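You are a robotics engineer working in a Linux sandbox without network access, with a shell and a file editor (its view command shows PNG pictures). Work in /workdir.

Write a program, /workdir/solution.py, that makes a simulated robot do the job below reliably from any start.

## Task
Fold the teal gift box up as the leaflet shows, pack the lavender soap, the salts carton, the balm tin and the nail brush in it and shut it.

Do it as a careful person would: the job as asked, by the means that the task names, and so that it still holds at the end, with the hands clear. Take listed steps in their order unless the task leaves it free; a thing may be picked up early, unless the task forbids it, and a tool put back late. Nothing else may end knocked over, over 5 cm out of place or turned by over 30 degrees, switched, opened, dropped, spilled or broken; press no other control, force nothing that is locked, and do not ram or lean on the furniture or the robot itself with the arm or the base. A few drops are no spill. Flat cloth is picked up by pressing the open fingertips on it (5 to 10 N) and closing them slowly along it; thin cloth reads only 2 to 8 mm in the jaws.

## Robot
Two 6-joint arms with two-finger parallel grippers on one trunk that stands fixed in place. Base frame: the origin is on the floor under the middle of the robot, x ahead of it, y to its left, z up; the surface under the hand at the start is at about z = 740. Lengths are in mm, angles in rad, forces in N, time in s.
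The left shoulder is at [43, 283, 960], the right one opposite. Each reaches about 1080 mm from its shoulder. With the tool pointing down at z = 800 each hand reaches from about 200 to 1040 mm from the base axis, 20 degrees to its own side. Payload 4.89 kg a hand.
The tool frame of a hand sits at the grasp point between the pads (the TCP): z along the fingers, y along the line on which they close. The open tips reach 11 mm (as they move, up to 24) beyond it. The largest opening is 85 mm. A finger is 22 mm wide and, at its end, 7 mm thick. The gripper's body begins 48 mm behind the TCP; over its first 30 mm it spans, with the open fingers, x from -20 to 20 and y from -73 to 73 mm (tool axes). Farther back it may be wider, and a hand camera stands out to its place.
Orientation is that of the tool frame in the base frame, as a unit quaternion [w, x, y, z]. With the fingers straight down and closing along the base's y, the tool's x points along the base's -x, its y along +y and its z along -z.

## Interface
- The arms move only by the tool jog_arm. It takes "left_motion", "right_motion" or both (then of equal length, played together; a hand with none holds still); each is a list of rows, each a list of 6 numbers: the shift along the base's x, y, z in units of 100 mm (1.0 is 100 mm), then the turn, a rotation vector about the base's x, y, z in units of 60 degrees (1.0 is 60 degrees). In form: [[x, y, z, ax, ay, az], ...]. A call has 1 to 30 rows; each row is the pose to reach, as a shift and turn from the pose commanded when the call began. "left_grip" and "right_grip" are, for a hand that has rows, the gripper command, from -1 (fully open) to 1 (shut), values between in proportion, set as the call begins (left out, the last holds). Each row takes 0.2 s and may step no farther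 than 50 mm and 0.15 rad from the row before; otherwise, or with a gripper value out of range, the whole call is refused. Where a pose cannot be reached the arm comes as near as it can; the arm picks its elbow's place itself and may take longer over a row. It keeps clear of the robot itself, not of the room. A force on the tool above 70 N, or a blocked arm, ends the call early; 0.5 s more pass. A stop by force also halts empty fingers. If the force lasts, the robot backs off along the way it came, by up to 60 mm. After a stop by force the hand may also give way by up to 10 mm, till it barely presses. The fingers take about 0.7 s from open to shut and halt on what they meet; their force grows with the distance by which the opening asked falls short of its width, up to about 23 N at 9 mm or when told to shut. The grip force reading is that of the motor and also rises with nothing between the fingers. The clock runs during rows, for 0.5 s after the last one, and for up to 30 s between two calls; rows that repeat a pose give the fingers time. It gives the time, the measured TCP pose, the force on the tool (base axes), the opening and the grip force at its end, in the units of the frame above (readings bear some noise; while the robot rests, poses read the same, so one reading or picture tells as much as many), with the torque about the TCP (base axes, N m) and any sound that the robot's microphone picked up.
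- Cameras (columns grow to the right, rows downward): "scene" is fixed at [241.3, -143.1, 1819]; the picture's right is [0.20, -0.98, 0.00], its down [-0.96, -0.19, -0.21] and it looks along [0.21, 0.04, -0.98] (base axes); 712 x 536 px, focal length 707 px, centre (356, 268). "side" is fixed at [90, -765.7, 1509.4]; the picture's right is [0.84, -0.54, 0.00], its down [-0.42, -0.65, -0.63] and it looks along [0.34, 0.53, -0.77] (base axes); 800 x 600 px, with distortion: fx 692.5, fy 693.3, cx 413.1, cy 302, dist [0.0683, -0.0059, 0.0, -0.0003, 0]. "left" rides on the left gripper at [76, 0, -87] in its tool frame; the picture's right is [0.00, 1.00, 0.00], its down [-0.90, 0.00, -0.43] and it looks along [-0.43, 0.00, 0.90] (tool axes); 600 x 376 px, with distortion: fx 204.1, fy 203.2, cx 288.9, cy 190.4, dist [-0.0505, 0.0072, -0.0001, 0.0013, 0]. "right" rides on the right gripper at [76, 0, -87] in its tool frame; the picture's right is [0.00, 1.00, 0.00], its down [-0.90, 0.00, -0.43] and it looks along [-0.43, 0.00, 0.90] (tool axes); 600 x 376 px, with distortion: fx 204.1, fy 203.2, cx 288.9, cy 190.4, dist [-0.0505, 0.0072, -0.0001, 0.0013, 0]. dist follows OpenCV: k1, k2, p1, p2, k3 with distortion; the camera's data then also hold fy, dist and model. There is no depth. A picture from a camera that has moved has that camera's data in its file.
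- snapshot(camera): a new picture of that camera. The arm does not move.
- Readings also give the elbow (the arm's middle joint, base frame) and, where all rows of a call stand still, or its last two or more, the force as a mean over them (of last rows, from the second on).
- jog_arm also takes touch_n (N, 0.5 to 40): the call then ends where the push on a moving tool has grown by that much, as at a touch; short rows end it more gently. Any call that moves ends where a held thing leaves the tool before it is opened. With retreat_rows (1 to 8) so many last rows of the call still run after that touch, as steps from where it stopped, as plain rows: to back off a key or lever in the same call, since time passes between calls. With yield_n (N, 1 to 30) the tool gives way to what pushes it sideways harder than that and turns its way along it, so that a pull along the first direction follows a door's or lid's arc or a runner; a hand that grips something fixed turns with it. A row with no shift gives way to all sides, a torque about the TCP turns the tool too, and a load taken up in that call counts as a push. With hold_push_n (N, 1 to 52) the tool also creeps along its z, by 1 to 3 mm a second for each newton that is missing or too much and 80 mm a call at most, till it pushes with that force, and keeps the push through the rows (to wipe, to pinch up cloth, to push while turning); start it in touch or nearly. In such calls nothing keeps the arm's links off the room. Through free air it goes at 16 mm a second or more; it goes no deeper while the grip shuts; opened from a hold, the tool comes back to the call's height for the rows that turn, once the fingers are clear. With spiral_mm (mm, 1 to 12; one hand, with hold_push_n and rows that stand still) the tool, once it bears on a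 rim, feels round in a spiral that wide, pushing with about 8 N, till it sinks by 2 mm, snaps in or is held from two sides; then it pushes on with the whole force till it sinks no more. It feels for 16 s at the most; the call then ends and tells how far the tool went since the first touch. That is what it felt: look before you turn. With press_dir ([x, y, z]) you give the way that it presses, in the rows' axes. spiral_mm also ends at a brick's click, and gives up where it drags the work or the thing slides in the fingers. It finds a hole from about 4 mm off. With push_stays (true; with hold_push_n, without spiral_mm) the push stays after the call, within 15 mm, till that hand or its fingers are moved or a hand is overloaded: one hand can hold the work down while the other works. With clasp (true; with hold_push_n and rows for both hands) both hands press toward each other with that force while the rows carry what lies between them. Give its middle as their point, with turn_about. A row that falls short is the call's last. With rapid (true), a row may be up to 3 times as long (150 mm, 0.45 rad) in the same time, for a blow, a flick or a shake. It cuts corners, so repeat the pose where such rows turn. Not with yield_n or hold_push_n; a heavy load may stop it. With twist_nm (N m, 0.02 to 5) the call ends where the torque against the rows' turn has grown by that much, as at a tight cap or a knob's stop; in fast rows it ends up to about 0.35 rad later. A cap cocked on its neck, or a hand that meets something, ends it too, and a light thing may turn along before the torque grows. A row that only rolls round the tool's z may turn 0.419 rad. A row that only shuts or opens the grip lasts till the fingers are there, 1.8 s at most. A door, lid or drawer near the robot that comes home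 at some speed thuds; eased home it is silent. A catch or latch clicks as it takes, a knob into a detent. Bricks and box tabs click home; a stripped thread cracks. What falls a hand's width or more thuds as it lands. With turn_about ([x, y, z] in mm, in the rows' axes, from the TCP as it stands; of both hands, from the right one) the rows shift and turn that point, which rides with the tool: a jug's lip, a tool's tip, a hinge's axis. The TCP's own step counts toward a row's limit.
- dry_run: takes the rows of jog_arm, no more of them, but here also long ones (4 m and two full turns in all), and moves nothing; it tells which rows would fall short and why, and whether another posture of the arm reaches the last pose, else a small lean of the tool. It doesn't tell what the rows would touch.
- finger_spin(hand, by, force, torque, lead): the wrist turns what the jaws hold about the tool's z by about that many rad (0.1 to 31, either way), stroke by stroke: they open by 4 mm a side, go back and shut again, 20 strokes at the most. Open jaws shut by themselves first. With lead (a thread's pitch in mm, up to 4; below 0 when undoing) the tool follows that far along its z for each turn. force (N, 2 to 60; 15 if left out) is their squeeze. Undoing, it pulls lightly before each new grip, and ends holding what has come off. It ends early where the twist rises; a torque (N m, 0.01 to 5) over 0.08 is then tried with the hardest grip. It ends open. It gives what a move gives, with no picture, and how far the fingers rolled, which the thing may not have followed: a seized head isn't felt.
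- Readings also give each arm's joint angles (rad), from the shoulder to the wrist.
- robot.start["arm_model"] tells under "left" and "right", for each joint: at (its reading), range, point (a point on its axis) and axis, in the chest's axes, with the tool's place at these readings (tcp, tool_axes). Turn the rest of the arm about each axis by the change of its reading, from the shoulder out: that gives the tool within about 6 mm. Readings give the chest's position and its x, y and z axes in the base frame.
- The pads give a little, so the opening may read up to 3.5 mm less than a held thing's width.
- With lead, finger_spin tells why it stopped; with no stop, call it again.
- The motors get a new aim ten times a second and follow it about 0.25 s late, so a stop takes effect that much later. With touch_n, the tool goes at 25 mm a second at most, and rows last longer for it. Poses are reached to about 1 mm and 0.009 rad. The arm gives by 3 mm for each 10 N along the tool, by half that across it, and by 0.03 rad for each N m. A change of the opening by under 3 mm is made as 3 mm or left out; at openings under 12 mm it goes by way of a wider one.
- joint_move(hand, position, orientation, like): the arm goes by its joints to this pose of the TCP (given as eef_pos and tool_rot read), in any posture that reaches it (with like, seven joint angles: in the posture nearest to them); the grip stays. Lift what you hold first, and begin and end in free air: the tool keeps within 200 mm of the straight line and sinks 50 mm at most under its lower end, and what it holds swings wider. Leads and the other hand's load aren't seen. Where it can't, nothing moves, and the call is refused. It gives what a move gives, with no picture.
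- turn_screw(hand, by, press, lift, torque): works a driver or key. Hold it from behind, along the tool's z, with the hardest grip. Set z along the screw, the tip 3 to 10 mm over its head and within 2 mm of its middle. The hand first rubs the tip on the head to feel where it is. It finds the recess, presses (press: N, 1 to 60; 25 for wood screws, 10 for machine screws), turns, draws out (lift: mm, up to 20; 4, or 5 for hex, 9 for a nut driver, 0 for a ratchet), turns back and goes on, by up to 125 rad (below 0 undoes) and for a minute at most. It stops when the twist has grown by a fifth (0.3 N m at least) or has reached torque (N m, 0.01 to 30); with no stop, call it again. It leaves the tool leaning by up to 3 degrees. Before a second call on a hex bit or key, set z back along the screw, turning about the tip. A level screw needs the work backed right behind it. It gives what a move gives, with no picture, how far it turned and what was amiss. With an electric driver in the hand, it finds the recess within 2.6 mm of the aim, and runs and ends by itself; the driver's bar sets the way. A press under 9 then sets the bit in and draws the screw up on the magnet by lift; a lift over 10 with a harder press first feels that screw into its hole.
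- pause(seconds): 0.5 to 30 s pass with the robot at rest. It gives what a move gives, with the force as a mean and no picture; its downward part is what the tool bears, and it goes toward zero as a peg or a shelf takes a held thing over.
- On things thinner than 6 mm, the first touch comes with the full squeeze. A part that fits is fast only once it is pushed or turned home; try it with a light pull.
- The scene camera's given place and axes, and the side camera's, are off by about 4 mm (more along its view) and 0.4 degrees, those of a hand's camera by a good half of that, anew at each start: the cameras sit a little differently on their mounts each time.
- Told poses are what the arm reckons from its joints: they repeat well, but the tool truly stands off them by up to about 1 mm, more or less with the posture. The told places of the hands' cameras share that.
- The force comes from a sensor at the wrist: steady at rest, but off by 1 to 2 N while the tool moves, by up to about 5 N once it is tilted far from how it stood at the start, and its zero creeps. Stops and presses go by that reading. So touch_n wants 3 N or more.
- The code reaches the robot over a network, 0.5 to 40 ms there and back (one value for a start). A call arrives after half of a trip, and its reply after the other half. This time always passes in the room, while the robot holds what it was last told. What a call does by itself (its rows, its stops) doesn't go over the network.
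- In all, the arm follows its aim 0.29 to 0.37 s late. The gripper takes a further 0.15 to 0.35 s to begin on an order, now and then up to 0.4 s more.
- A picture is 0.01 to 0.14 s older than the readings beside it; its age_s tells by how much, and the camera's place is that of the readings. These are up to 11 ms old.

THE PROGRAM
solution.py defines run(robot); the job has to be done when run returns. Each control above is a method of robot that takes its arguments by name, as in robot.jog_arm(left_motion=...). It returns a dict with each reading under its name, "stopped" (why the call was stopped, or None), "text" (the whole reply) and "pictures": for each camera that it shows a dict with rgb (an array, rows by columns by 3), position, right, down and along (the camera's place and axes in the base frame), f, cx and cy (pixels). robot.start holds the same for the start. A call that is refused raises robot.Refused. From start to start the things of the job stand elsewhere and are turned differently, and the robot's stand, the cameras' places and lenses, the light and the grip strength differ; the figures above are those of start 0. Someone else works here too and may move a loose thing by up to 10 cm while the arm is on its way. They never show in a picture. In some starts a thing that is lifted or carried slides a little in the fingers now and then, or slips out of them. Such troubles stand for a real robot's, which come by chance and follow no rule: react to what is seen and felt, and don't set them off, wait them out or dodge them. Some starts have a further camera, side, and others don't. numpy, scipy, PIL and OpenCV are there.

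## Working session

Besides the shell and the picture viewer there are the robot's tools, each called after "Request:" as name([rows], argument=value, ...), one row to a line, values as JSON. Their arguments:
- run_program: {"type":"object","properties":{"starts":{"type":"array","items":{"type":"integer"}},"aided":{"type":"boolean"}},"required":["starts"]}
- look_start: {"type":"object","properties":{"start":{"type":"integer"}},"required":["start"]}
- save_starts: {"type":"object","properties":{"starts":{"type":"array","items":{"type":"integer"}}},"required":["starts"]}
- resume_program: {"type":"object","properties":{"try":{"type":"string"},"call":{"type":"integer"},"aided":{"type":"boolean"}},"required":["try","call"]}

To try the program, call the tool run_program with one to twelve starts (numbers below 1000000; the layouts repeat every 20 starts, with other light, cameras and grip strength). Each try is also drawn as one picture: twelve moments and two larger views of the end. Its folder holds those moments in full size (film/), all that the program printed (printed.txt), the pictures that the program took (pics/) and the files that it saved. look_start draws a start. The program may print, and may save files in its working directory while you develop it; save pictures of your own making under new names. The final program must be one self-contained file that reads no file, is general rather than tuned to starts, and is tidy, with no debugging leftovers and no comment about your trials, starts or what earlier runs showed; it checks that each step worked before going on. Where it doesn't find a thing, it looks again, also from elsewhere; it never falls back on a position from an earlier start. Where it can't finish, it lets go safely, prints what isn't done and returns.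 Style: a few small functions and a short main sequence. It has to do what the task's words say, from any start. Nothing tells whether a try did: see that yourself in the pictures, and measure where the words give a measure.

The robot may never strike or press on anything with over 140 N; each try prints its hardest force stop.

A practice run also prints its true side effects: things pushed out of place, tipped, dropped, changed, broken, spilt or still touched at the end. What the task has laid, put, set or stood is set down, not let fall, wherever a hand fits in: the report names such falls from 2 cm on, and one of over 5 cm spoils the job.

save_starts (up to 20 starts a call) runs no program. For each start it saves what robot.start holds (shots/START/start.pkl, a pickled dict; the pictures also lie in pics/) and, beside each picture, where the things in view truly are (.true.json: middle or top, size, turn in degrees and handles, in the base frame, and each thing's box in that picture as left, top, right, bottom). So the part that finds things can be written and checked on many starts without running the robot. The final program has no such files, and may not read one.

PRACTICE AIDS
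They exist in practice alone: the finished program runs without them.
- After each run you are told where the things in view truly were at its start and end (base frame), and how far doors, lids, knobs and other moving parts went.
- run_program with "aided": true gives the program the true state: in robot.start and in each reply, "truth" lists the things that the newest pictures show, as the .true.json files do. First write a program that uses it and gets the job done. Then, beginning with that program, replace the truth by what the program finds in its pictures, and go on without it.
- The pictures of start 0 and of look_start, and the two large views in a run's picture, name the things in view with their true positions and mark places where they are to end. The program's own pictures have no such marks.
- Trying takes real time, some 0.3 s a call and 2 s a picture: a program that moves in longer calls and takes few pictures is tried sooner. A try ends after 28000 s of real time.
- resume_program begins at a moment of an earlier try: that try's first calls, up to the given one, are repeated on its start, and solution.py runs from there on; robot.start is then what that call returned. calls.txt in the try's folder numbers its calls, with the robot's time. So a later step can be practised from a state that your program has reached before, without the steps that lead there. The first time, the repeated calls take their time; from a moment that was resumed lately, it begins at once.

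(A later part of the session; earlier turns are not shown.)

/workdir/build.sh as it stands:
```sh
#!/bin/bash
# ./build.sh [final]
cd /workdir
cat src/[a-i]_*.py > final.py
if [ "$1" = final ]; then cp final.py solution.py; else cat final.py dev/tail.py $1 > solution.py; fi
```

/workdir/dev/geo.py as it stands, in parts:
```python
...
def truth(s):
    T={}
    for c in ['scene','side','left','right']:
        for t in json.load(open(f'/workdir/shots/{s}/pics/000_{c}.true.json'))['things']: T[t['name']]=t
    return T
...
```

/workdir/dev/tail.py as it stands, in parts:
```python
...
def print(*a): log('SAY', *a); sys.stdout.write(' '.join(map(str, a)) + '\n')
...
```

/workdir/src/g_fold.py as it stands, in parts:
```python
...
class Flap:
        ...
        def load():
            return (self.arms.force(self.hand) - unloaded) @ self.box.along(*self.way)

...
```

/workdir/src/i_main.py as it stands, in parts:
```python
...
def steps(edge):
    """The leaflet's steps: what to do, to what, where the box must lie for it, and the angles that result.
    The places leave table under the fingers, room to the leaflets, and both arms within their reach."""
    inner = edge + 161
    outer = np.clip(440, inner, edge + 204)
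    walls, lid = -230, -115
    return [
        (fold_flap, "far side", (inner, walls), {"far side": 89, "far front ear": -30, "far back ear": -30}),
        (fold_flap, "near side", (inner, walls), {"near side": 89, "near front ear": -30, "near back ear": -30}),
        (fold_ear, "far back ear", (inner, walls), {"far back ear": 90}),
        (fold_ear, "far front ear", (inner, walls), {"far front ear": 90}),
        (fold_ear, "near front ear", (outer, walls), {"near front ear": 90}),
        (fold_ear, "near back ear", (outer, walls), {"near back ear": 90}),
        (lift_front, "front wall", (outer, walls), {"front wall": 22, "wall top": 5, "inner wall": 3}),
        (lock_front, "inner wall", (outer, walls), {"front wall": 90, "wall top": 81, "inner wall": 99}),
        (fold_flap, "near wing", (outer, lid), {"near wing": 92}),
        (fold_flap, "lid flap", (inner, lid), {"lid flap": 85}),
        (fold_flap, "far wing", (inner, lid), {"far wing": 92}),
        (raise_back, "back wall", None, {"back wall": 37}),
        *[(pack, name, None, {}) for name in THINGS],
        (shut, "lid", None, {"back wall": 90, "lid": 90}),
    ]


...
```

```bash
cd /workdir && python3 - <<'EOF'
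s=open('src/i_main.py').read()
s=s.replace("    walls, lid = -230, -115\n","    walls, lid = -230, -135\n").replace('"near wing", (outer, lid)','"near wing", (outer, -85)')
open('src/i_main.py','w').write(s)
EOF
./build.sh; (WARN=22 python3 dev/mock.py 0,1,2,3,4,5,6,7,8,9 > /tmp/m1.txt &  WARN=22 python3 dev/mock.py 10,11,12,13,14,15,16,17,18,19 > /tmp/m2.txt; wait); cat /tmp/m1.txt /tmp/m2.txt | grep -v "far side\|The box is\|r-boat 21"
```

```text
--- start 0 edge 305 calls 269 time 548.0
--- start 1 edge 205 calls 284 time 570.8
--- start 2 edge 355 calls 273 time 558.2
  lavender soap pack:738 #203 l-boat 16 body
--- start 3 edge 305 calls 275 time 559.1
--- start 4 edge 255 calls 276 time 561.6
--- start 5 edge 355 calls 269 time 549.6
  lavender soap pack:738 #203 l-boat 21 body
--- start 6 edge 205 calls 286 time 572.9
  init __init__:413 #1 l-boat 1 finger
  nail brush pack:738 #262 l-boat 14 body
  nail brush pack:738 #262 l-gift 14 finger
--- start 7 edge 255 calls 284 time 570.2
  lavender soap pack:738 #210 l-boat 8 body
  lavender soap pack:738 #210 l-gift 15 finger
--- start 8 edge 305 calls 273 time 556.8
--- start 9 edge 255 calls 290 time 582.1
  balm tin pack:738 #248 l-boat 21 w3
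  balm tin pack:738 #248 l-gift 22 finger
--- start 10 edge 205 calls 276 time 555.4
--- start 11 edge 255 calls 276 time 556.8
--- start 12 edge 205 calls 276 time 558.8
  lavender soap pack:738 #210 l-boat 9 body
  lavender soap pack:738 #210 l-gift 16 finger
--- start 13 edge 205 calls 280 time 569.4
--- start 14 edge 255 calls 284 time 569.6
--- start 15 edge 205 calls 282 time 569.1
  lavender soap pack:738 #212 l-boat -3 body
  lavender soap pack:738 #212 l-gift 6 finger
--- start 16 edge 255 calls 280 time 567.6
--- start 17 edge 205 calls 276 time 563.8
--- start 18 edge 355 calls 279 time 557.1
  salts carton pack:738 #225 l-boat 8 body
  salts carton pack:738 #225 l-gift 16 finger
--- start 19 edge 255 calls 284 time 572.0
```

```bash
cd /workdir && python3 - <<'EOF'
import sys; sys.path.insert(0,'dev')
from geo import truth
import pickle,numpy as np
for s in range(20):
    T=truth(s); st=pickle.load(open(f'shots/{s}/start.pkl','rb'))
    print(s,[(T[n]['centre'][:2],T[n]['yaw']) for n in ('boat leaflet','gift box leaflet') if n in T],np.int32(st['left_eef_pos']),np.int32(st['right_eef_pos']))
EOF
```

```text
0 [([751.0, -440.0], 90.0), ([756.0, 49.0], -86.0)] [575 220 991] [ 637 -292 1057]
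1 [([651.0, -340.0], 90.0), ([637.0, 158.0], -86.0)] [ 620  504 1066] [ 558  -44 1079]
2 [] [ 629  470 1030] [ 558  -42 1016]
3 [([751.0, -340.0], 90.0), ([760.0, 133.0], -93.0)] [ 596  520 1050] [641 -85 982]
4 [([701.0, -440.0], 90.0), ([699.0, 0.0], -90.0)] [ 675  293 1046] [ 598 -133 1025]
5 [([801.0, -490.0], 90.0), ([815.0, -43.0], -89.0)] [ 583  206 1011] [ 697 -394 1024]
6 [([651.0, -340.0], 90.0), ([670.0, 116.0], -91.0)] [604 429 981] [ 650 -154 1015]
7 [([701.0, -340.0], 90.0), ([705.0, 125.0], -92.0)] [ 605  396 1057] [595 -70 987]
8 [([760.0, 129.0], -93.0)] [544 413 997] [ 551 -103 1016]
9 [([705.0, 212.0], -91.0)] [501 531 985] [ 560  -11 1016]
10 [([651.0, -440.0], 90.0), ([648.0, 68.0], -90.0)] [ 572  264 1041] [ 546 -315  999]
11 [([701.0, -490.0], 90.0), ([698.0, 30.0], -84.0)] [ 587  266 1061] [ 609 -237 1048]
12 [([651.0, -440.0], 90.0), ([656.0, 26.0], -90.0)] [ 674  293 1057] [ 608 -239 1029]
13 [([651.0, -340.0], 90.0), ([662.0, 115.0], -90.0)] [509 447 999] [558 -50 980]
14 [([701.0, -340.0], 90.0), ([701.0, 170.0], -90.0)] [ 545  369 1033] [ 550 -107 1058]
15 [([651.0, -340.0], 90.0), ([657.0, 124.0], -89.0)] [ 558  479 1052] [ 559  -33 1068]
16 [([701.0, -340.0], 90.0), ([681.0, 190.0], -82.0)] [ 543  397 1060] [ 557  -54 1067]
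17 [([651.0, -390.0], 90.0), ([662.0, 94.0], -91.0)] [ 677  431 1007] [ 551 -100 1052]
18 [] [ 571  245 1031] [ 534 -165 1034]
19 [([701.0, -340.0], 90.0), ([699.0, 100.0], -90.0)] [509 388 979] [ 554  -77 1016]
```

Request:
run_program(starts=[40,41,42,44,47,49,55,57], aided=true)

```text
start 40: the program ran to its end; ended at 338 s after 164 calls; force stops 0; side effects: none; picture: runs/020_start40/film.png
truly, at the start (base frame, mm): teal gift box middle [458.0, -221.0, 741.0], turned 164.0 degrees; lavender soap middle [563.0, 76.0, 750.0], turned 14.0 degrees; teal gift box inside top [458.0, -222.0, 743.0], turned 164.0 degrees; salts carton middle [561.0, 228.0, 750.0], turned -148.0 degrees; balm tin middle [410.0, 77.0, 749.0], turned 114.0 degrees; nail brush middle [436.0, 153.0, 750.0], turned -154.0 degrees; teal gift box left side middle [561.0, -250.0, 741.0], turned to -0.0 degrees (shut 90.0, open 0.0); teal gift box left front ear middle [591.0, -147.0, 741.0], turned to -0.0 degrees (shut 90.0, open 0.0); teal gift box left back ear middle [531.0, -353.0, 741.0], turned to 0.0 degrees (shut 90.0, open 0.0); boat leaflet middle [751.0, -440.0, 873.0], turned 90.0 degrees; teal gift box front wall middle [488.0, -117.0, 741.0], turned to -0.0 degrees (shut 90.0, open 0.0); teal gift box back wall middle [428.0, -324.0, 741.0], turned to -0.0 degrees (shut 90.0, open 0.0); teal gift box wall top middle [496.0, -90.0, 741.0], turned to -0.0 degrees (shut 90.0, open 0.0); teal gift box left lid wing middle [492.0, -452.0, 741.0], turned to 0.0 degrees (shut 90.0, open 0.0); teal gift box inner wall middle [504.0, -62.0, 741.0], turned to -0.0 degrees (shut 90.0, open 0.0); teal gift box lid middle [400.0, -422.0, 741.0], turned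 to 0.0 degrees (shut 90.0, open 0.0)
truly, at the end (base frame, mm): teal gift box middle [464.0, -229.0, 742.0], turned 177.0 degrees; lavender soap middle [563.0, 76.0, 750.0], turned 14.0 degrees; teal gift box inside top [464.0, -230.0, 743.0], turned 177.0 degrees; salts carton middle [561.0, 228.0, 750.0], turned -148.0 degrees; balm tin middle [410.0, 77.0, 749.0], turned 114.0 degrees; nail brush middle [436.0, 153.0, 750.0], turned -154.0 degrees; teal gift box left back ear middle [515.0, -309.0, 769.0], turned to 89.8 degrees (shut 90.0, open 0.0); teal gift box left side middle [547.0, -233.0, 768.0], turned to 86.9 degrees (shut 90.0, open 0.0); teal gift box lid flap middle [449.0, -535.0, 742.0], turned to 0.1 degrees (shut 90.0, open 0.0); teal gift box left front ear middle [522.0, -153.0, 769.0], turned to 90.1 degrees (shut 90.0, open 0.0); teal gift box back wall middle [459.0, -336.0, 742.0], turned to -1.1 degrees (shut 90.0, open 0.0); teal gift box right side middle [383.0, -225.0, 768.0], turned to 89.1 degrees (shut 90.0, open 0.0); teal gift box right back ear middle [363.0, -326.0, 768.0], turned to -30.6 degrees (shut 90.0, open 0.0); teal gift box lid middle [454.0, -438.0, 741.0], turned to 0.8 degrees (shut 90.0, open 0.0); teal gift box right front ear middle [416.0, -148.0, 767.0], turned to 89.8 degrees (shut 90.0, open 0.0); teal gift box left lid wing middle [550.0, -446.0, 742.0], turned to 0.1 degrees (shut 90.0, open 0.0)
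truly, parts that move: teal gift box left side turns from 90 (shut) to 0 (open) degrees: -0 at the start, -0 to 149.5 on the way, 86.9 at the end; teal gift box left front ear turns from 90 (shut) to 0 (open) degrees: -0 at the start, -38.7 to 154.4 on the way, 90.1 at the end; teal gift box left back ear turns from 90 (shut) to 0 (open) degrees: 0 at the start, -38.7 to 153.9 on the way, 89.8 at the end; teal gift box front wall turns from 90 (shut) to 0 (open) degrees: -0 at the start, -0 to 0.5 on the way, 0.5 at the end; teal gift box back wall turns from 90 (shut) to 0 (open) degrees: -0 at the start, -2.2 to -0 on the way, -1.1 at the end; teal gift box wall top turns from 90 (shut) to 0 (open) degrees: -0 at the start, -0 to -0 on the way, -0 at the end; teal gift box left lid wing turns from 90 (shut) to 0 (open) degrees: 0 at the start, 0 to 0.1 on the way, 0.1 at the end; teal gift box inner wall turns from 90 (shut) to 0 (open) degrees: -0 at the start, -0 to -0 on the way, 0 at the end
The near back ear is not done yet: it was not in the fingers.
The near back ear is not done yet: it was not in the fingers.
The near back ear is not done yet: it was not in the fingers.
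The near back ear is not done yet: it was not in the fingers.
The near back ear is not done yet: it was not in the fingers.
Stopped: the near back ear did not work out. Not done: near back ear, front wall, inner wall, near wing, lid flap, far wing, back wall, lavender soap, salts carton, balm tin, nail brush, lid.

start 41: the program ran to its end; ended at 354 s after 171 calls; force stops 0; side effects: none; picture: runs/020_start41/film.png
truly, at the start (base frame, mm): teal gift box middle [392.0, -102.0, 741.0], turned 175.0 degrees; lavender soap middle [420.0, 197.0, 750.0], turned -19.0 degrees; teal gift box inside top [392.0, -103.0, 743.0], turned 175.0 degrees; salts carton middle [446.0, 331.0, 750.0], turned 118.0 degrees; balm tin middle [329.0, 225.0, 749.0], turned -59.0 degrees; nail brush middle [370.0, 321.0, 750.0], turned 85.0 degrees; gift box leaflet middle [637.0, 159.0, 873.0], turned -86.0 degrees; teal gift box left front ear middle [509.0, -4.0, 741.0], turned to -0.0 degrees (shut 90.0, open 0.0); teal gift box left side middle [499.0, -111.0, 741.0], turned to -0.0 degrees (shut 90.0, open 0.0); teal gift box front wall middle [402.0, 5.0, 741.0], turned to -0.0 degrees (shut 90.0, open 0.0); teal gift box wall top middle [405.0, 34.0, 741.0], turned to -0.0 degrees (shut 90.0, open 0.0); teal gift box inner wall middle [407.0, 62.0, 741.0], turned to -0.0 degrees (shut 90.0, open 0.0); teal gift box left back ear middle [489.0, -218.0, 741.0], turned to 0.0 degrees (shut 90.0, open 0.0); teal gift box right front ear middle [296.0, 15.0, 741.0], turned to -0.0 degrees (shut 90.0, open 0.0); teal gift box back wall middle [383.0, -209.0, 741.0], turned to -0.0 degrees (shut 90.0, open 0.0); teal gift box right side middle [286.0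, -92.0, 741.0], turned to -0.0 degrees (shut 90.0, open 0.0)
truly, at the end (base frame, mm): teal gift box middle [408.0, -228.0, 742.0], turned 180.0 degrees; lavender soap middle [420.0, 197.0, 750.0], turned -19.0 degrees; teal gift box inside top [408.0, -230.0, 743.0], turned 180.0 degrees; salts carton middle [446.0, 331.0, 750.0], turned 118.0 degrees; balm tin middle [329.0, 225.0, 749.0], turned -59.0 degrees; nail brush middle [370.0, 321.0, 750.0], turned 85.0 degrees; teal gift box left back ear middle [461.0, -307.0, 767.0], turned to 89.8 degrees (shut 90.0, open 0.0); teal gift box left side middle [490.0, -229.0, 767.0], turned to 89.4 degrees (shut 90.0, open 0.0); teal gift box lid flap middle [406.0, -535.0, 742.0], turned to 0.1 degrees (shut 90.0, open 0.0); teal gift box back wall middle [407.0, -335.0, 742.0], turned to -0.0 degrees (shut 90.0, open 0.0); teal gift box left front ear middle [461.0, -150.0, 767.0], turned to 89.3 degrees (shut 90.0, open 0.0); teal gift box right side middle [327.0, -228.0, 767.0], turned to 90.0 degrees (shut 90.0, open 0.0); teal gift box right back ear middle [312.0, -330.0, 767.0], turned to -30.3 degrees (shut 90.0, open 0.0); teal gift box lid middle [407.0, -437.0, 741.0], turned to 0.0 degrees (shut 90.0, open 0.0); teal gift box right front ear middle [356.0, -150.0, 767.0], turned to 89.9 degrees (shut 90.0, open 0.0); boat leaflet middle [651.0, -340.0, 873.0], turned 90.0 degrees
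truly, parts that move: teal gift box left front ear turns from 90 (shut) to 0 (open) degrees: -0 at the start, -56.4 to 152.9 on the way, 89.3 at the end; teal gift box left side turns from 90 (shut) to 0 (open) degrees: -0 at the start, -0 to 154.2 on the way, 89.4 at the end; teal gift box front wall turns from 90 (shut) to 0 (open) degrees: -0 at the start, -0 to -0 on the way, 0 at the end; teal gift box wall top turns from 90 (shut) to 0 (open) degrees: -0 at the start, -0.1 to -0 on the way, -0.1 at the end; teal gift box inner wall turns from 90 (shut) to 0 (open) degrees: -0 at the start, -0 to 0.1 on the way, 0 at the end; teal gift box left back ear turns from 90 (shut) to 0 (open) degrees: 0 at the start, -56.4 to 153.9 on the way, 89.8 at the end; teal gift box right front ear turns from 90 (shut) to 0 (open) degrees: -0 at the start, -59.9 to 153.9 on the way, 89.9 at the end; teal gift box back wall turns from 90 (shut) to 0 (open) degrees: -0 at the start, -0.1 to 0.4 on the way, -0 at the end
The near back ear is not done yet: it was not in the fingers.
The near back ear is not done yet: it was not in the fingers.
The near back ear is not done yet: it was not in the fingers.
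The near back ear is not done yet: it was not in the fingers.
The near back ear is not done yet: it was not in the fingers.
Stopped: the near back ear did not work out. Not done: near back ear, front wall, inner wall, near wing, lid flap, far wing, back wall, lavender soap, salts carton, balm tin, nail brush, lid.

start 42: the program ran to its end; ended at 341 s after 168 calls; force stops 0; side effects: none; picture: runs/020_start42/film.png
truly, at the start (base frame, mm): teal gift box middle [494.0, -26.0, 741.0], turned -167.0 degrees; lavender soap middle [628.0, 192.0, 750.0], turned 106.0 degrees; teal gift box inside top [494.0, -28.0, 743.0], turned -167.0 degrees; salts carton middle [543.0, 213.0, 750.0], turned -132.0 degrees; balm tin middle [437.0, 223.0, 749.0], turned 134.0 degrees; nail brush middle [520.0, 365.0, 750.0], turned -27.0 degrees; teal gift box back wall middle [518.0, -131.0, 741.0], turned to -0.0 degrees (shut 90.0, open 0.0); teal gift box left back ear middle [622.0, -106.0, 741.0], turned to 0.0 degrees (shut 90.0, open 0.0); teal gift box lid middle [542.0, -230.0, 741.0], turned to 0.0 degrees (shut 90.0, open 0.0); teal gift box left side middle [598.0, -2.0, 741.0], turned to -0.0 degrees (shut 90.0, open 0.0); teal gift box left lid wing middle [637.0, -211.0, 741.0], turned to 0.0 degrees (shut 90.0, open 0.0); teal gift box right back ear middle [414.0, -155.0, 741.0], turned to 0.0 degrees (shut 90.0, open 0.0); teal gift box right lid wing middle [448.0, -255.0, 741.0], turned to 0.0 degrees (shut 90.0, open 0.0); teal gift box right side middle [390.0, -51.0, 741.0], turned to -0.0 degrees (shut 90.0, open 0.0); teal gift box lid flap middle [564.0, -325.0, 741.0], turned to 0.0 degrees (shut 90.0, open 0.0);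 teal gift box front wall middle [469.0, 78.0, 741.0], turned to -0.0 degrees (shut 90.0, open 0.0)
truly, at the end (base frame, mm): teal gift box middle [515.0, -226.0, 742.0], turned -180.0 degrees; lavender soap middle [628.0, 192.0, 750.0], turned 106.0 degrees; teal gift box inside top [515.0, -227.0, 743.0], turned -180.0 degrees; salts carton middle [543.0, 213.0, 750.0], turned -132.0 degrees; balm tin middle [437.0, 223.0, 749.0], turned 134.0 degrees; nail brush middle [520.0, 365.0, 750.0], turned -27.0 degrees; teal gift box left back ear middle [569.0, -304.0, 768.0], turned to 90.0 degrees (shut 90.0, open 0.0); teal gift box left side middle [597.0, -226.0, 767.0], turned to 88.9 degrees (shut 90.0, open 0.0); teal gift box lid flap middle [516.0, -532.0, 742.0], turned to 0.1 degrees (shut 90.0, open 0.0); teal gift box left front ear middle [568.0, -147.0, 768.0], turned to 89.7 degrees (shut 90.0, open 0.0); teal gift box back wall middle [515.0, -333.0, 742.0], turned to -0.0 degrees (shut 90.0, open 0.0); teal gift box right side middle [434.0, -226.0, 767.0], turned to 89.8 degrees (shut 90.0, open 0.0); teal gift box right back ear middle [419.0, -328.0, 767.0], turned to -32.3 degrees (shut 90.0, open 0.0); teal gift box lid middle [515.0, -435.0, 741.0], turned to 0.0 degrees (shut 90.0, open 0.0); teal gift box right front ear middle [463.0, -147.0, 767.0], turned to 89.7 degrees (shut 90.0, open 0.0); teal gift box left lid wing middle [612.0, -438.0, 742.0], turned to 0.1 degrees (shut 90.0, open 0.0)
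truly, parts that move: teal gift box back wall turns from 90 (shut) to 0 (open) degrees: -0 at the start, -0.2 to 0.2 on the way, -0 at the end; teal gift box left back ear turns from 90 (shut) to 0 (open) degrees: 0 at the start, -53.7 to 153.8 on the way, 90 at the end; teal gift box lid turns from 90 (shut) to 0 (open) degrees: 0 at the start, 0 to 0.2 on the way, 0 at the end; teal gift box left side turns from 90 (shut) to 0 (open) degrees: -0 at the start, -0 to 153.4 on the way, 88.9 at the end; teal gift box left lid wing turns from 90 (shut) to 0 (open) degrees: 0 at the start, 0 to 0.1 on the way, 0.1 at the end; teal gift box right back ear turns from 90 (shut) to 0 (open) degrees: 0 at the start, -62.9 to 0 on the way, -32.3 at the end; teal gift box right lid wing turns from 90 (shut) to 0 (open) degrees: 0 at the start, 0 to 0.1 on the way, 0.1 at the end; teal gift box right side turns from 90 (shut) to 0 (open) degrees: -0 at the start, -0 to 156.1 on the way, 89.8 at the end
The near back ear is not done yet: it was not in the fingers.
The near back ear is not done yet: it was not in the fingers.
The near back ear is not done yet: it was not in the fingers.
The near back ear is not done yet: it was not in the fingers.
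The near back ear is not done yet: it was not in the fingers.
Stopped: the near back ear did not work out. Not done: near back ear, front wall, inner wall, near wing, lid flap, far wing, back wall, lavender soap, salts carton, balm tin, nail brush, lid.

start 44: the simulator could not run this start; take another

start 47: the program ran to its end; ended at 314 s after 154 calls; force stops 0; side effects: none; picture: runs/020_start47/film.png
truly, at the start (base frame, mm): teal gift box middle [413.0, -136.0, 741.0], turned 160.0 degrees; lavender soap middle [539.0, 167.0, 750.0], turned -66.0 degrees; teal gift box inside top [413.0, -137.0, 743.0], turned 160.0 degrees; salts carton middle [402.0, 297.0, 750.0], turned 46.0 degrees; balm tin middle [336.0, 150.0, 749.0], turned 70.0 degrees; nail brush middle [322.0, 352.0, 750.0], turned 101.0 degrees; teal gift box left front ear middle [550.0, -71.0, 741.0], turned to -0.0 degrees (shut 90.0, open 0.0); gift box leaflet middle [705.0, 125.0, 873.0], turned -92.0 degrees; teal gift box wall top middle [459.0, -8.0, 741.0], turned to -0.0 degrees (shut 90.0, open 0.0); teal gift box inner wall middle [469.0, 19.0, 741.0], turned to -0.0 degrees (shut 90.0, open 0.0); teal gift box front wall middle [449.0, -35.0, 741.0], turned to -0.0 degrees (shut 90.0, open 0.0); teal gift box left side middle [514.0, -172.0, 741.0], turned to -0.0 degrees (shut 90.0, open 0.0); teal gift box right front ear middle [349.0, 2.0, 741.0], turned to -0.0 degrees (shut 90.0, open 0.0); teal gift box left back ear middle [478.0, -272.0, 741.0], turned to 0.0 degrees (shut 90.0, open 0.0); teal gift box right side middle [312.0, -100.0, 741.0], turned to -0.0 degrees (shut 90.0, open 0.0); teal gift box back wall middle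 [377.0, -237.0, 741.0], turned to -0.0 degrees (shut 90.0, open 0.0)
truly, at the end (base frame, mm): teal gift box middle [435.0, -228.0, 742.0], turned 179.0 degrees; lavender soap middle [539.0, 167.0, 750.0], turned -66.0 degrees; teal gift box inside top [434.0, -230.0, 743.0], turned 179.0 degrees; salts carton middle [402.0, 297.0, 750.0], turned 46.0 degrees; balm tin middle [336.0, 150.0, 749.0], turned 70.0 degrees; nail brush middle [322.0, 352.0, 750.0], turned 101.0 degrees; teal gift box left back ear middle [487.0, -308.0, 768.0], turned to 89.8 degrees (shut 90.0, open 0.0); teal gift box left side middle [517.0, -230.0, 767.0], turned to 87.8 degrees (shut 90.0, open 0.0); teal gift box lid flap middle [430.0, -535.0, 742.0], turned to 0.1 degrees (shut 90.0, open 0.0); teal gift box left front ear middle [489.0, -151.0, 768.0], turned to 89.8 degrees (shut 90.0, open 0.0); teal gift box back wall middle [433.0, -336.0, 742.0], turned to -0.0 degrees (shut 90.0, open 0.0); teal gift box right side middle [352.0, -227.0, 767.0], turned to 88.4 degrees (shut 90.0, open 0.0); teal gift box right back ear middle [338.0, -331.0, 767.0], turned to -26.6 degrees (shut 90.0, open 0.0); teal gift box lid middle [431.0, -438.0, 741.0], turned to 0.0 degrees (shut 90.0, open 0.0); teal gift box left lid wing middle [528.0, -442.0, 742.0], turned to 0.1 degrees (shut 90.0, open 0.0); teal gift box right lid wing middle [335.0, -439.0, 742.0], turned to 0.1 degrees (shut 90.0, open 0.0)
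truly, parts that move: teal gift box left front ear turns from 90 (shut) to 0 (open) degrees: -0 at the start, -46.6 to 154.1 on the way, 89.8 at the end; teal gift box wall top turns from 90 (shut) to 0 (open) degrees: -0 at the start, -0.1 to -0 on the way, -0 at the end; teal gift box inner wall turns from 90 (shut) to 0 (open) degrees: -0 at the start, -0 to 0.1 on the way, 0 at the end; teal gift box front wall turns from 90 (shut) to 0 (open) degrees: -0 at the start, -0 to 0.5 on the way, 0 at the end; teal gift box left side turns from 90 (shut) to 0 (open) degrees: -0 at the start, -0 to 151.5 on the way, 87.8 at the end; teal gift box right front ear turns from 90 (shut) to 0 (open) degrees: -0 at the start, -54.4 to -0 on the way, -26.6 at the end; teal gift box left back ear turns from 90 (shut) to 0 (open) degrees: 0 at the start, -46.6 to 153.9 on the way, 89.8 at the end; teal gift box right side turns from 90 (shut) to 0 (open) degrees: -0 at the start, -0 to 153.6 on the way, 88.4 at the end
The near front ear is not done yet: it was not in the fingers.
The near front ear is not done yet: it was not in the fingers.
The near front ear is not done yet: it was not in the fingers.
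The near front ear is not done yet: it was not in the fingers.
The near front ear is not done yet: it was not in the fingers.
Stopped: the near front ear did not work out. Not done: near front ear, near back ear, front wall, inner wall, near wing, lid flap, far wing, back wall, lavender soap, salts carton, balm tin, nail brush, lid.

start 49: the program ran to its end; ended at 325 s after 162 calls; force stops 0; side effects: none; picture: runs/020_start49/film.png
truly, at the start (base frame, mm): teal gift box middle [461.0, 11.0, 741.0], turned -175.0 degrees; lavender soap middle [291.0, 201.0, 750.0], turned 81.0 degrees; teal gift box inside top [461.0, 9.0, 743.0], turned -175.0 degrees; salts carton middle [377.0, 381.0, 750.0], turned -48.0 degrees; balm tin middle [563.0, 310.0, 749.0], turned -73.0 degrees; nail brush middle [406.0, 285.0, 750.0], turned -100.0 degrees; teal gift box left side middle [568.0, 20.0, 741.0], turned to -0.0 degrees (shut 90.0, open 0.0); teal gift box left back ear middle [577.0, -86.0, 741.0], turned to 0.0 degrees (shut 90.0, open 0.0); teal gift box back wall middle [471.0, -96.0, 741.0], turned to -0.0 degrees (shut 90.0, open 0.0); teal gift box left front ear middle [559.0, 128.0, 741.0], turned to -0.0 degrees (shut 90.0, open 0.0); teal gift box left lid wing middle [576.0, -192.0, 741.0], turned to 0.0 degrees (shut 90.0, open 0.0); teal gift box front wall middle [452.0, 118.0, 741.0], turned to -0.0 degrees (shut 90.0, open 0.0); teal gift box lid middle [480.0, -197.0, 741.0], turned to 0.0 degrees (shut 90.0, open 0.0); gift box leaflet middle [705.0, 212.0, 873.0], turned -91.0 degrees; teal gift box right side middle [355.0, 2.0, 741.0], turned to -0.0 degrees (shut 90.0, open 0.0); teal gift box wall top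 middle [449.0, 147.0, 741.0], turned to -0.0 degrees (shut 90.0, open 0.0)
truly, at the end (base frame, mm): teal gift box middle [436.0, -229.0, 742.0], turned -180.0 degrees; lavender soap middle [291.0, 201.0, 750.0], turned 81.0 degrees; teal gift box inside top [436.0, -230.0, 743.0], turned -180.0 degrees; salts carton middle [377.0, 381.0, 750.0], turned -48.0 degrees; balm tin middle [563.0, 310.0, 749.0], turned -73.0 degrees; nail brush middle [406.0, 285.0, 750.0], turned -100.0 degrees; teal gift box left back ear middle [490.0, -307.0, 768.0], turned to 89.8 degrees (shut 90.0, open 0.0); teal gift box left side middle [518.0, -228.0, 767.0], turned to 88.2 degrees (shut 90.0, open 0.0); teal gift box lid flap middle [436.0, -535.0, 742.0], turned to 0.1 degrees (shut 90.0, open 0.0); teal gift box left front ear middle [489.0, -150.0, 768.0], turned to 89.6 degrees (shut 90.0, open 0.0); teal gift box back wall middle [436.0, -336.0, 742.0], turned to -0.0 degrees (shut 90.0, open 0.0); teal gift box right side middle [354.0, -229.0, 767.0], turned to 89.0 degrees (shut 90.0, open 0.0); teal gift box right back ear middle [341.0, -332.0, 767.0], turned to -28.7 degrees (shut 90.0, open 0.0); teal gift box lid middle [436.0, -438.0, 741.0], turned to 0.0 degrees (shut 90.0, open 0.0); teal gift box left lid wing middle [533.0, -441.0, 742.0], turned to 0.1 degrees (shut 90.0, open 0.0); teal gift box right lid wing middle [340.0, -441.0, 742.0], turned to 0.1 degrees (shut 90.0, open 0.0)
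truly, parts that move: teal gift box left side turns from 90 (shut) to 0 (open) degrees: -0 at the start, -0 to 152.4 on the way, 88.2 at the end; teal gift box left back ear turns from 90 (shut) to 0 (open) degrees: 0 at the start, -49.9 to 153.9 on the way, 89.8 at the end; teal gift box back wall turns from 90 (shut) to 0 (open) degrees: -0 at the start, -1.5 to -0 on the way, -0 at the end; teal gift box left front ear turns from 90 (shut) to 0 (open) degrees: -0 at the start, -50 to 153.6 on the way, 89.6 at the end; teal gift box left lid wing turns from 90 (shut) to 0 (open) degrees: 0 at the start, 0 to 0.1 on the way, 0.1 at the end; teal gift box front wall turns from 90 (shut) to 0 (open) degrees: -0 at the start, -0 to 0.4 on the way, 0 at the end; teal gift box lid turns from 90 (shut) to 0 (open) degrees: 0 at the start, 0 to 1.2 on the way, 0 at the end; teal gift box right side turns from 90 (shut) to 0 (open) degrees: -0 at the start, -0 to 154.5 on the way, 89 at the end
The near front ear is not done yet: it was not in the fingers.
The near front ear is not done yet: it was not in the fingers.
The near front ear is not done yet: it was not in the fingers.
The near front ear is not done yet: it was not in the fingers.
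The near front ear is not done yet: it was not in the fingers.
Stopped: the near front ear did not work out. Not done: near front ear, near back ear, front wall, inner wall, near wing, lid flap, far wing, back wall, lavender soap, salts carton, balm tin, nail brush, lid.

start 55: the program ran to its end; ended at 391 s after 195 calls; force stops 1, the hardest at 70 N; side effects: none; picture: runs/020_start55/film.png
truly, at the start (base frame, mm): teal gift box middle [346.0, -56.0, 741.0], turned -173.0 degrees; lavender soap middle [496.0, 111.0, 750.0], turned 88.0 degrees; teal gift box inside top [346.0, -58.0, 743.0], turned -173.0 degrees; salts carton middle [417.0, 284.0, 750.0], turned -128.0 degrees; balm tin middle [306.0, 247.0, 749.0], turned 39.0 degrees; nail brush middle [475.0, 206.0, 750.0], turned 168.0 degrees; teal gift box left back ear middle [465.0, -149.0, 741.0], turned to 0.0 degrees (shut 90.0, open 0.0); teal gift box left side middle [452.0, -43.0, 741.0], turned to -0.0 degrees (shut 90.0, open 0.0); gift box leaflet middle [657.0, 124.0, 873.0], turned -89.0 degrees; boat leaflet middle [651.0, -340.0, 873.0], turned 90.0 degrees; teal gift box left lid wing middle [467.0, -255.0, 741.0], turned to 0.0 degrees (shut 90.0, open 0.0); teal gift box left front ear middle [439.0, 64.0, 741.0], turned to -0.0 degrees (shut 90.0, open 0.0); teal gift box back wall middle [358.0, -162.0, 741.0], turned to -0.0 degrees (shut 90.0, open 0.0); teal gift box lid middle [371.0, -264.0, 741.0], turned to 0.0 degrees (shut 90.0, open 0.0); teal gift box front wall middle [333.0, 51.0, 741.0], turned to -0.0 degrees (shut 90.0, open 0.0); teal gift box wall top middle [330.0, 79.0, 741.0], turned to -0.0 degrees (shut 90.0, open 0.0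)
truly, at the end (base frame, mm): teal gift box middle [406.0, -229.0, 742.0], turned 179.0 degrees; lavender soap middle [496.0, 111.0, 750.0], turned 88.0 degrees; teal gift box inside top [406.0, -231.0, 743.0], turned 179.0 degrees; salts carton middle [417.0, 284.0, 750.0], turned -128.0 degrees; balm tin middle [306.0, 247.0, 749.0], turned 39.0 degrees; nail brush middle [475.0, 206.0, 750.0], turned 168.0 degrees; teal gift box left back ear middle [458.0, -308.0, 767.0], turned to 89.5 degrees (shut 90.0, open 0.0); teal gift box left side middle [488.0, -230.0, 767.0], turned to 89.5 degrees (shut 90.0, open 0.0); teal gift box lid flap middle [401.0, -536.0, 742.0], turned to 0.1 degrees (shut 90.0, open 0.0); teal gift box left front ear middle [460.0, -151.0, 767.0], turned to 89.7 degrees (shut 90.0, open 0.0); teal gift box back wall middle [405.0, -336.0, 742.0], turned to -0.0 degrees (shut 90.0, open 0.0); teal gift box right side middle [325.0, -228.0, 767.0], turned to 90.6 degrees (shut 90.0, open 0.0); teal gift box right back ear middle [308.0, -329.0, 767.0], turned to -33.2 degrees (shut 90.0, open 0.0); teal gift box lid middle [403.0, -438.0, 741.0], turned to 0.0 degrees (shut 90.0, open 0.0); teal gift box right front ear middle [356.0, -150.0, 767.0], turned to 89.8 degrees (shut 90.0, open 0.0); boat leaflet middle [651.0, -340.0, 873.0], turned 90.0 degrees
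truly, parts that move: teal gift box left back ear turns from 90 (shut) to 0 (open) degrees: 0 at the start, -60.6 to 153.7 on the way, 89.5 at the end; teal gift box left side turns from 90 (shut) to 0 (open) degrees: -0 at the start, -0 to 155.4 on the way, 89.5 at the end; teal gift box left lid wing turns from 90 (shut) to 0 (open) degrees: 0 at the start, 0 to 0.1 on the way, 0.1 at the end; teal gift box left front ear turns from 90 (shut) to 0 (open) degrees: -0 at the start, -60.7 to 153.7 on the way, 89.7 at the end; teal gift box back wall turns from 90 (shut) to 0 (open) degrees: -0 at the start, -0.1 to 0.3 on the way, -0 at the end; teal gift box lid turns from 90 (shut) to 0 (open) degrees: 0 at the start, 0 to 0.2 on the way, 0 at the end; teal gift box front wall turns from 90 (shut) to 0 (open) degrees: -0 at the start, -0 to 0.2 on the way, 0.2 at the end; teal gift box wall top turns from 90 (shut) to 0 (open) degrees: -0 at the start, -0.1 to -0 on the way, -0 at the end
The near side is not done yet: the picture does not show it in place.
The near back ear is not done yet: it was not in the fingers.
The near back ear is not done yet: it was not in the fingers.
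The near back ear is not done yet: it was not in the fingers.
The near back ear is not done yet: it was not in the fingers.
The near back ear is not done yet: it was not in the fingers.
Stopped: the near back ear did not work out. Not done: near back ear, front wall, inner wall, near wing, lid flap, far wing, back wall, lavender soap, salts carton, balm tin, nail brush, lid.

start 57: the program ran to its end; ended at 342 s after 164 calls; force stops 0; side effects: none; picture: runs/020_start57/film.png
truly, at the start (base frame, mm): teal gift box middle [351.0, -148.0, 741.0], turned -164.0 degrees; lavender soap middle [339.0, 117.0, 750.0], turned -151.0 degrees; teal gift box inside top [352.0, -149.0, 743.0], turned -164.0 degrees; salts carton middle [446.0, 160.0, 750.0], turned 105.0 degrees; balm tin middle [388.0, 238.0, 749.0], turned 101.0 degrees; nail brush middle [286.0, 241.0, 750.0], turned -84.0 degrees; teal gift box left side middle [454.0, -119.0, 741.0], turned to -0.0 degrees (shut 90.0, open 0.0); gift box leaflet middle [662.0, 94.0, 873.0], turned -91.0 degrees; teal gift box left back ear middle [483.0, -221.0, 741.0], turned to 0.0 degrees (shut 90.0, open 0.0); teal gift box left front ear middle [425.0, -15.0, 741.0], turned to -0.0 degrees (shut 90.0, open 0.0); boat leaflet middle [651.0, -390.0, 873.0], turned 90.0 degrees; teal gift box left lid wing middle [502.0, -326.0, 741.0], turned to 0.0 degrees (shut 90.0, open 0.0); teal gift box back wall middle [381.0, -251.0, 741.0], turned to -0.0 degrees (shut 90.0, open 0.0); teal gift box front wall middle [322.0, -44.0, 741.0], turned to -0.0 degrees (shut 90.0, open 0.0); teal gift box wall top middle [314.0, -17.0, 741.0], turned to -0.0 degrees (shut 90.0, open 0.0);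 teal gift box lid middle [408.0, -349.0, 741.0], turned to 0.0 degrees (shut 90.0, open 0.0)
truly, at the end (base frame, mm): teal gift box middle [406.0, -229.0, 742.0], turned -180.0 degrees; lavender soap middle [339.0, 117.0, 750.0], turned -151.0 degrees; teal gift box inside top [406.0, -231.0, 743.0], turned -180.0 degrees; salts carton middle [446.0, 160.0, 750.0], turned 105.0 degrees; balm tin middle [388.0, 238.0, 749.0], turned 101.0 degrees; nail brush middle [286.0, 241.0, 750.0], turned -84.0 degrees; teal gift box left back ear middle [459.0, -307.0, 767.0], turned to 89.6 degrees (shut 90.0, open 0.0); teal gift box left side middle [488.0, -229.0, 767.0], turned to 90.2 degrees (shut 90.0, open 0.0); teal gift box lid flap middle [407.0, -535.0, 742.0], turned to 0.1 degrees (shut 90.0, open 0.0); teal gift box back wall middle [407.0, -336.0, 742.0], turned to -0.0 degrees (shut 90.0, open 0.0); teal gift box left front ear middle [458.0, -150.0, 767.0], turned to 89.9 degrees (shut 90.0, open 0.0); teal gift box right side middle [325.0, -229.0, 767.0], turned to 89.5 degrees (shut 90.0, open 0.0); teal gift box right back ear middle [311.0, -332.0, 767.0], turned to -29.6 degrees (shut 90.0, open 0.0); teal gift box lid middle [407.0, -438.0, 741.0], turned to 0.0 degrees (shut 90.0, open 0.0); teal gift box right front ear middle [354.0, -151.0, 767.0], turned to 90.0 degrees (shut 90.0, open 0.0); teal gift box left lid wing middle [503.0, -441.0, 742.0], turned to 0.1 degrees (shut 90.0, open 0.0)
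truly, parts that move: teal gift box left side turns from 90 (shut) to 0 (open) degrees: -0 at the start, -0 to 156.3 on the way, 90.2 at the end; teal gift box left back ear turns from 90 (shut) to 0 (open) degrees: 0 at the start, -63.4 to 153.7 on the way, 89.6 at the end; teal gift box left front ear turns from 90 (shut) to 0 (open) degrees: -0 at the start, -63.4 to 154 on the way, 89.9 at the end; teal gift box left lid wing turns from 90 (shut) to 0 (open) degrees: 0 at the start, 0 to 0.1 on the way, 0.1 at the end; teal gift box back wall turns from 90 (shut) to 0 (open) degrees: -0 at the start, -0.2 to -0 on the way, -0 at the end; teal gift box front wall turns from 90 (shut) to 0 (open) degrees: -0 at the start, -0 to 0.2 on the way, 0.2 at the end; teal gift box wall top turns from 90 (shut) to 0 (open) degrees: -0 at the start, -0.1 to -0 on the way, -0.1 at the end; teal gift box lid turns from 90 (shut) to 0 (open) degrees: 0 at the start, 0 to 0.1 on the way, 0 at the end
The near back ear is not done yet: it was not in the fingers.
The near back ear is not done yet: it was not in the fingers.
The near back ear is not done yet: it was not in the fingers.
The near back ear is not done yet: it was not in the fingers.
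The near back ear is not done yet: it was not in the fingers.
Stopped: the near back ear did not work out. Not done: near back ear, front wall, inner wall, near wing, lid flap, far wing, back wall, lavender soap, salts carton, balm tin, nail brush, lid.
```

```bash
cd /workdir && cat last.sh && ls runs | tail -10
```

```text
#!/bin/bash
# ./last.sh [pattern] [startfilter]
n=$(ls runs | tail -1 | cut -d_ -f1)
for d in runs/${n}_start${2:-*}; do echo "== $d"; cat $(find $d -name log.txt) | sed 's/ t=[0-9.]*//; s/  */ /g; s/\[ /[/g; s/\. / /g; s/\.\]/]/g' | grep -E "${1:-.}"; done; date
019_start33
019_start36
019_start38
020_start40
020_start41
020_start42
020_start47
020_start49
020_start55
020_start57
```

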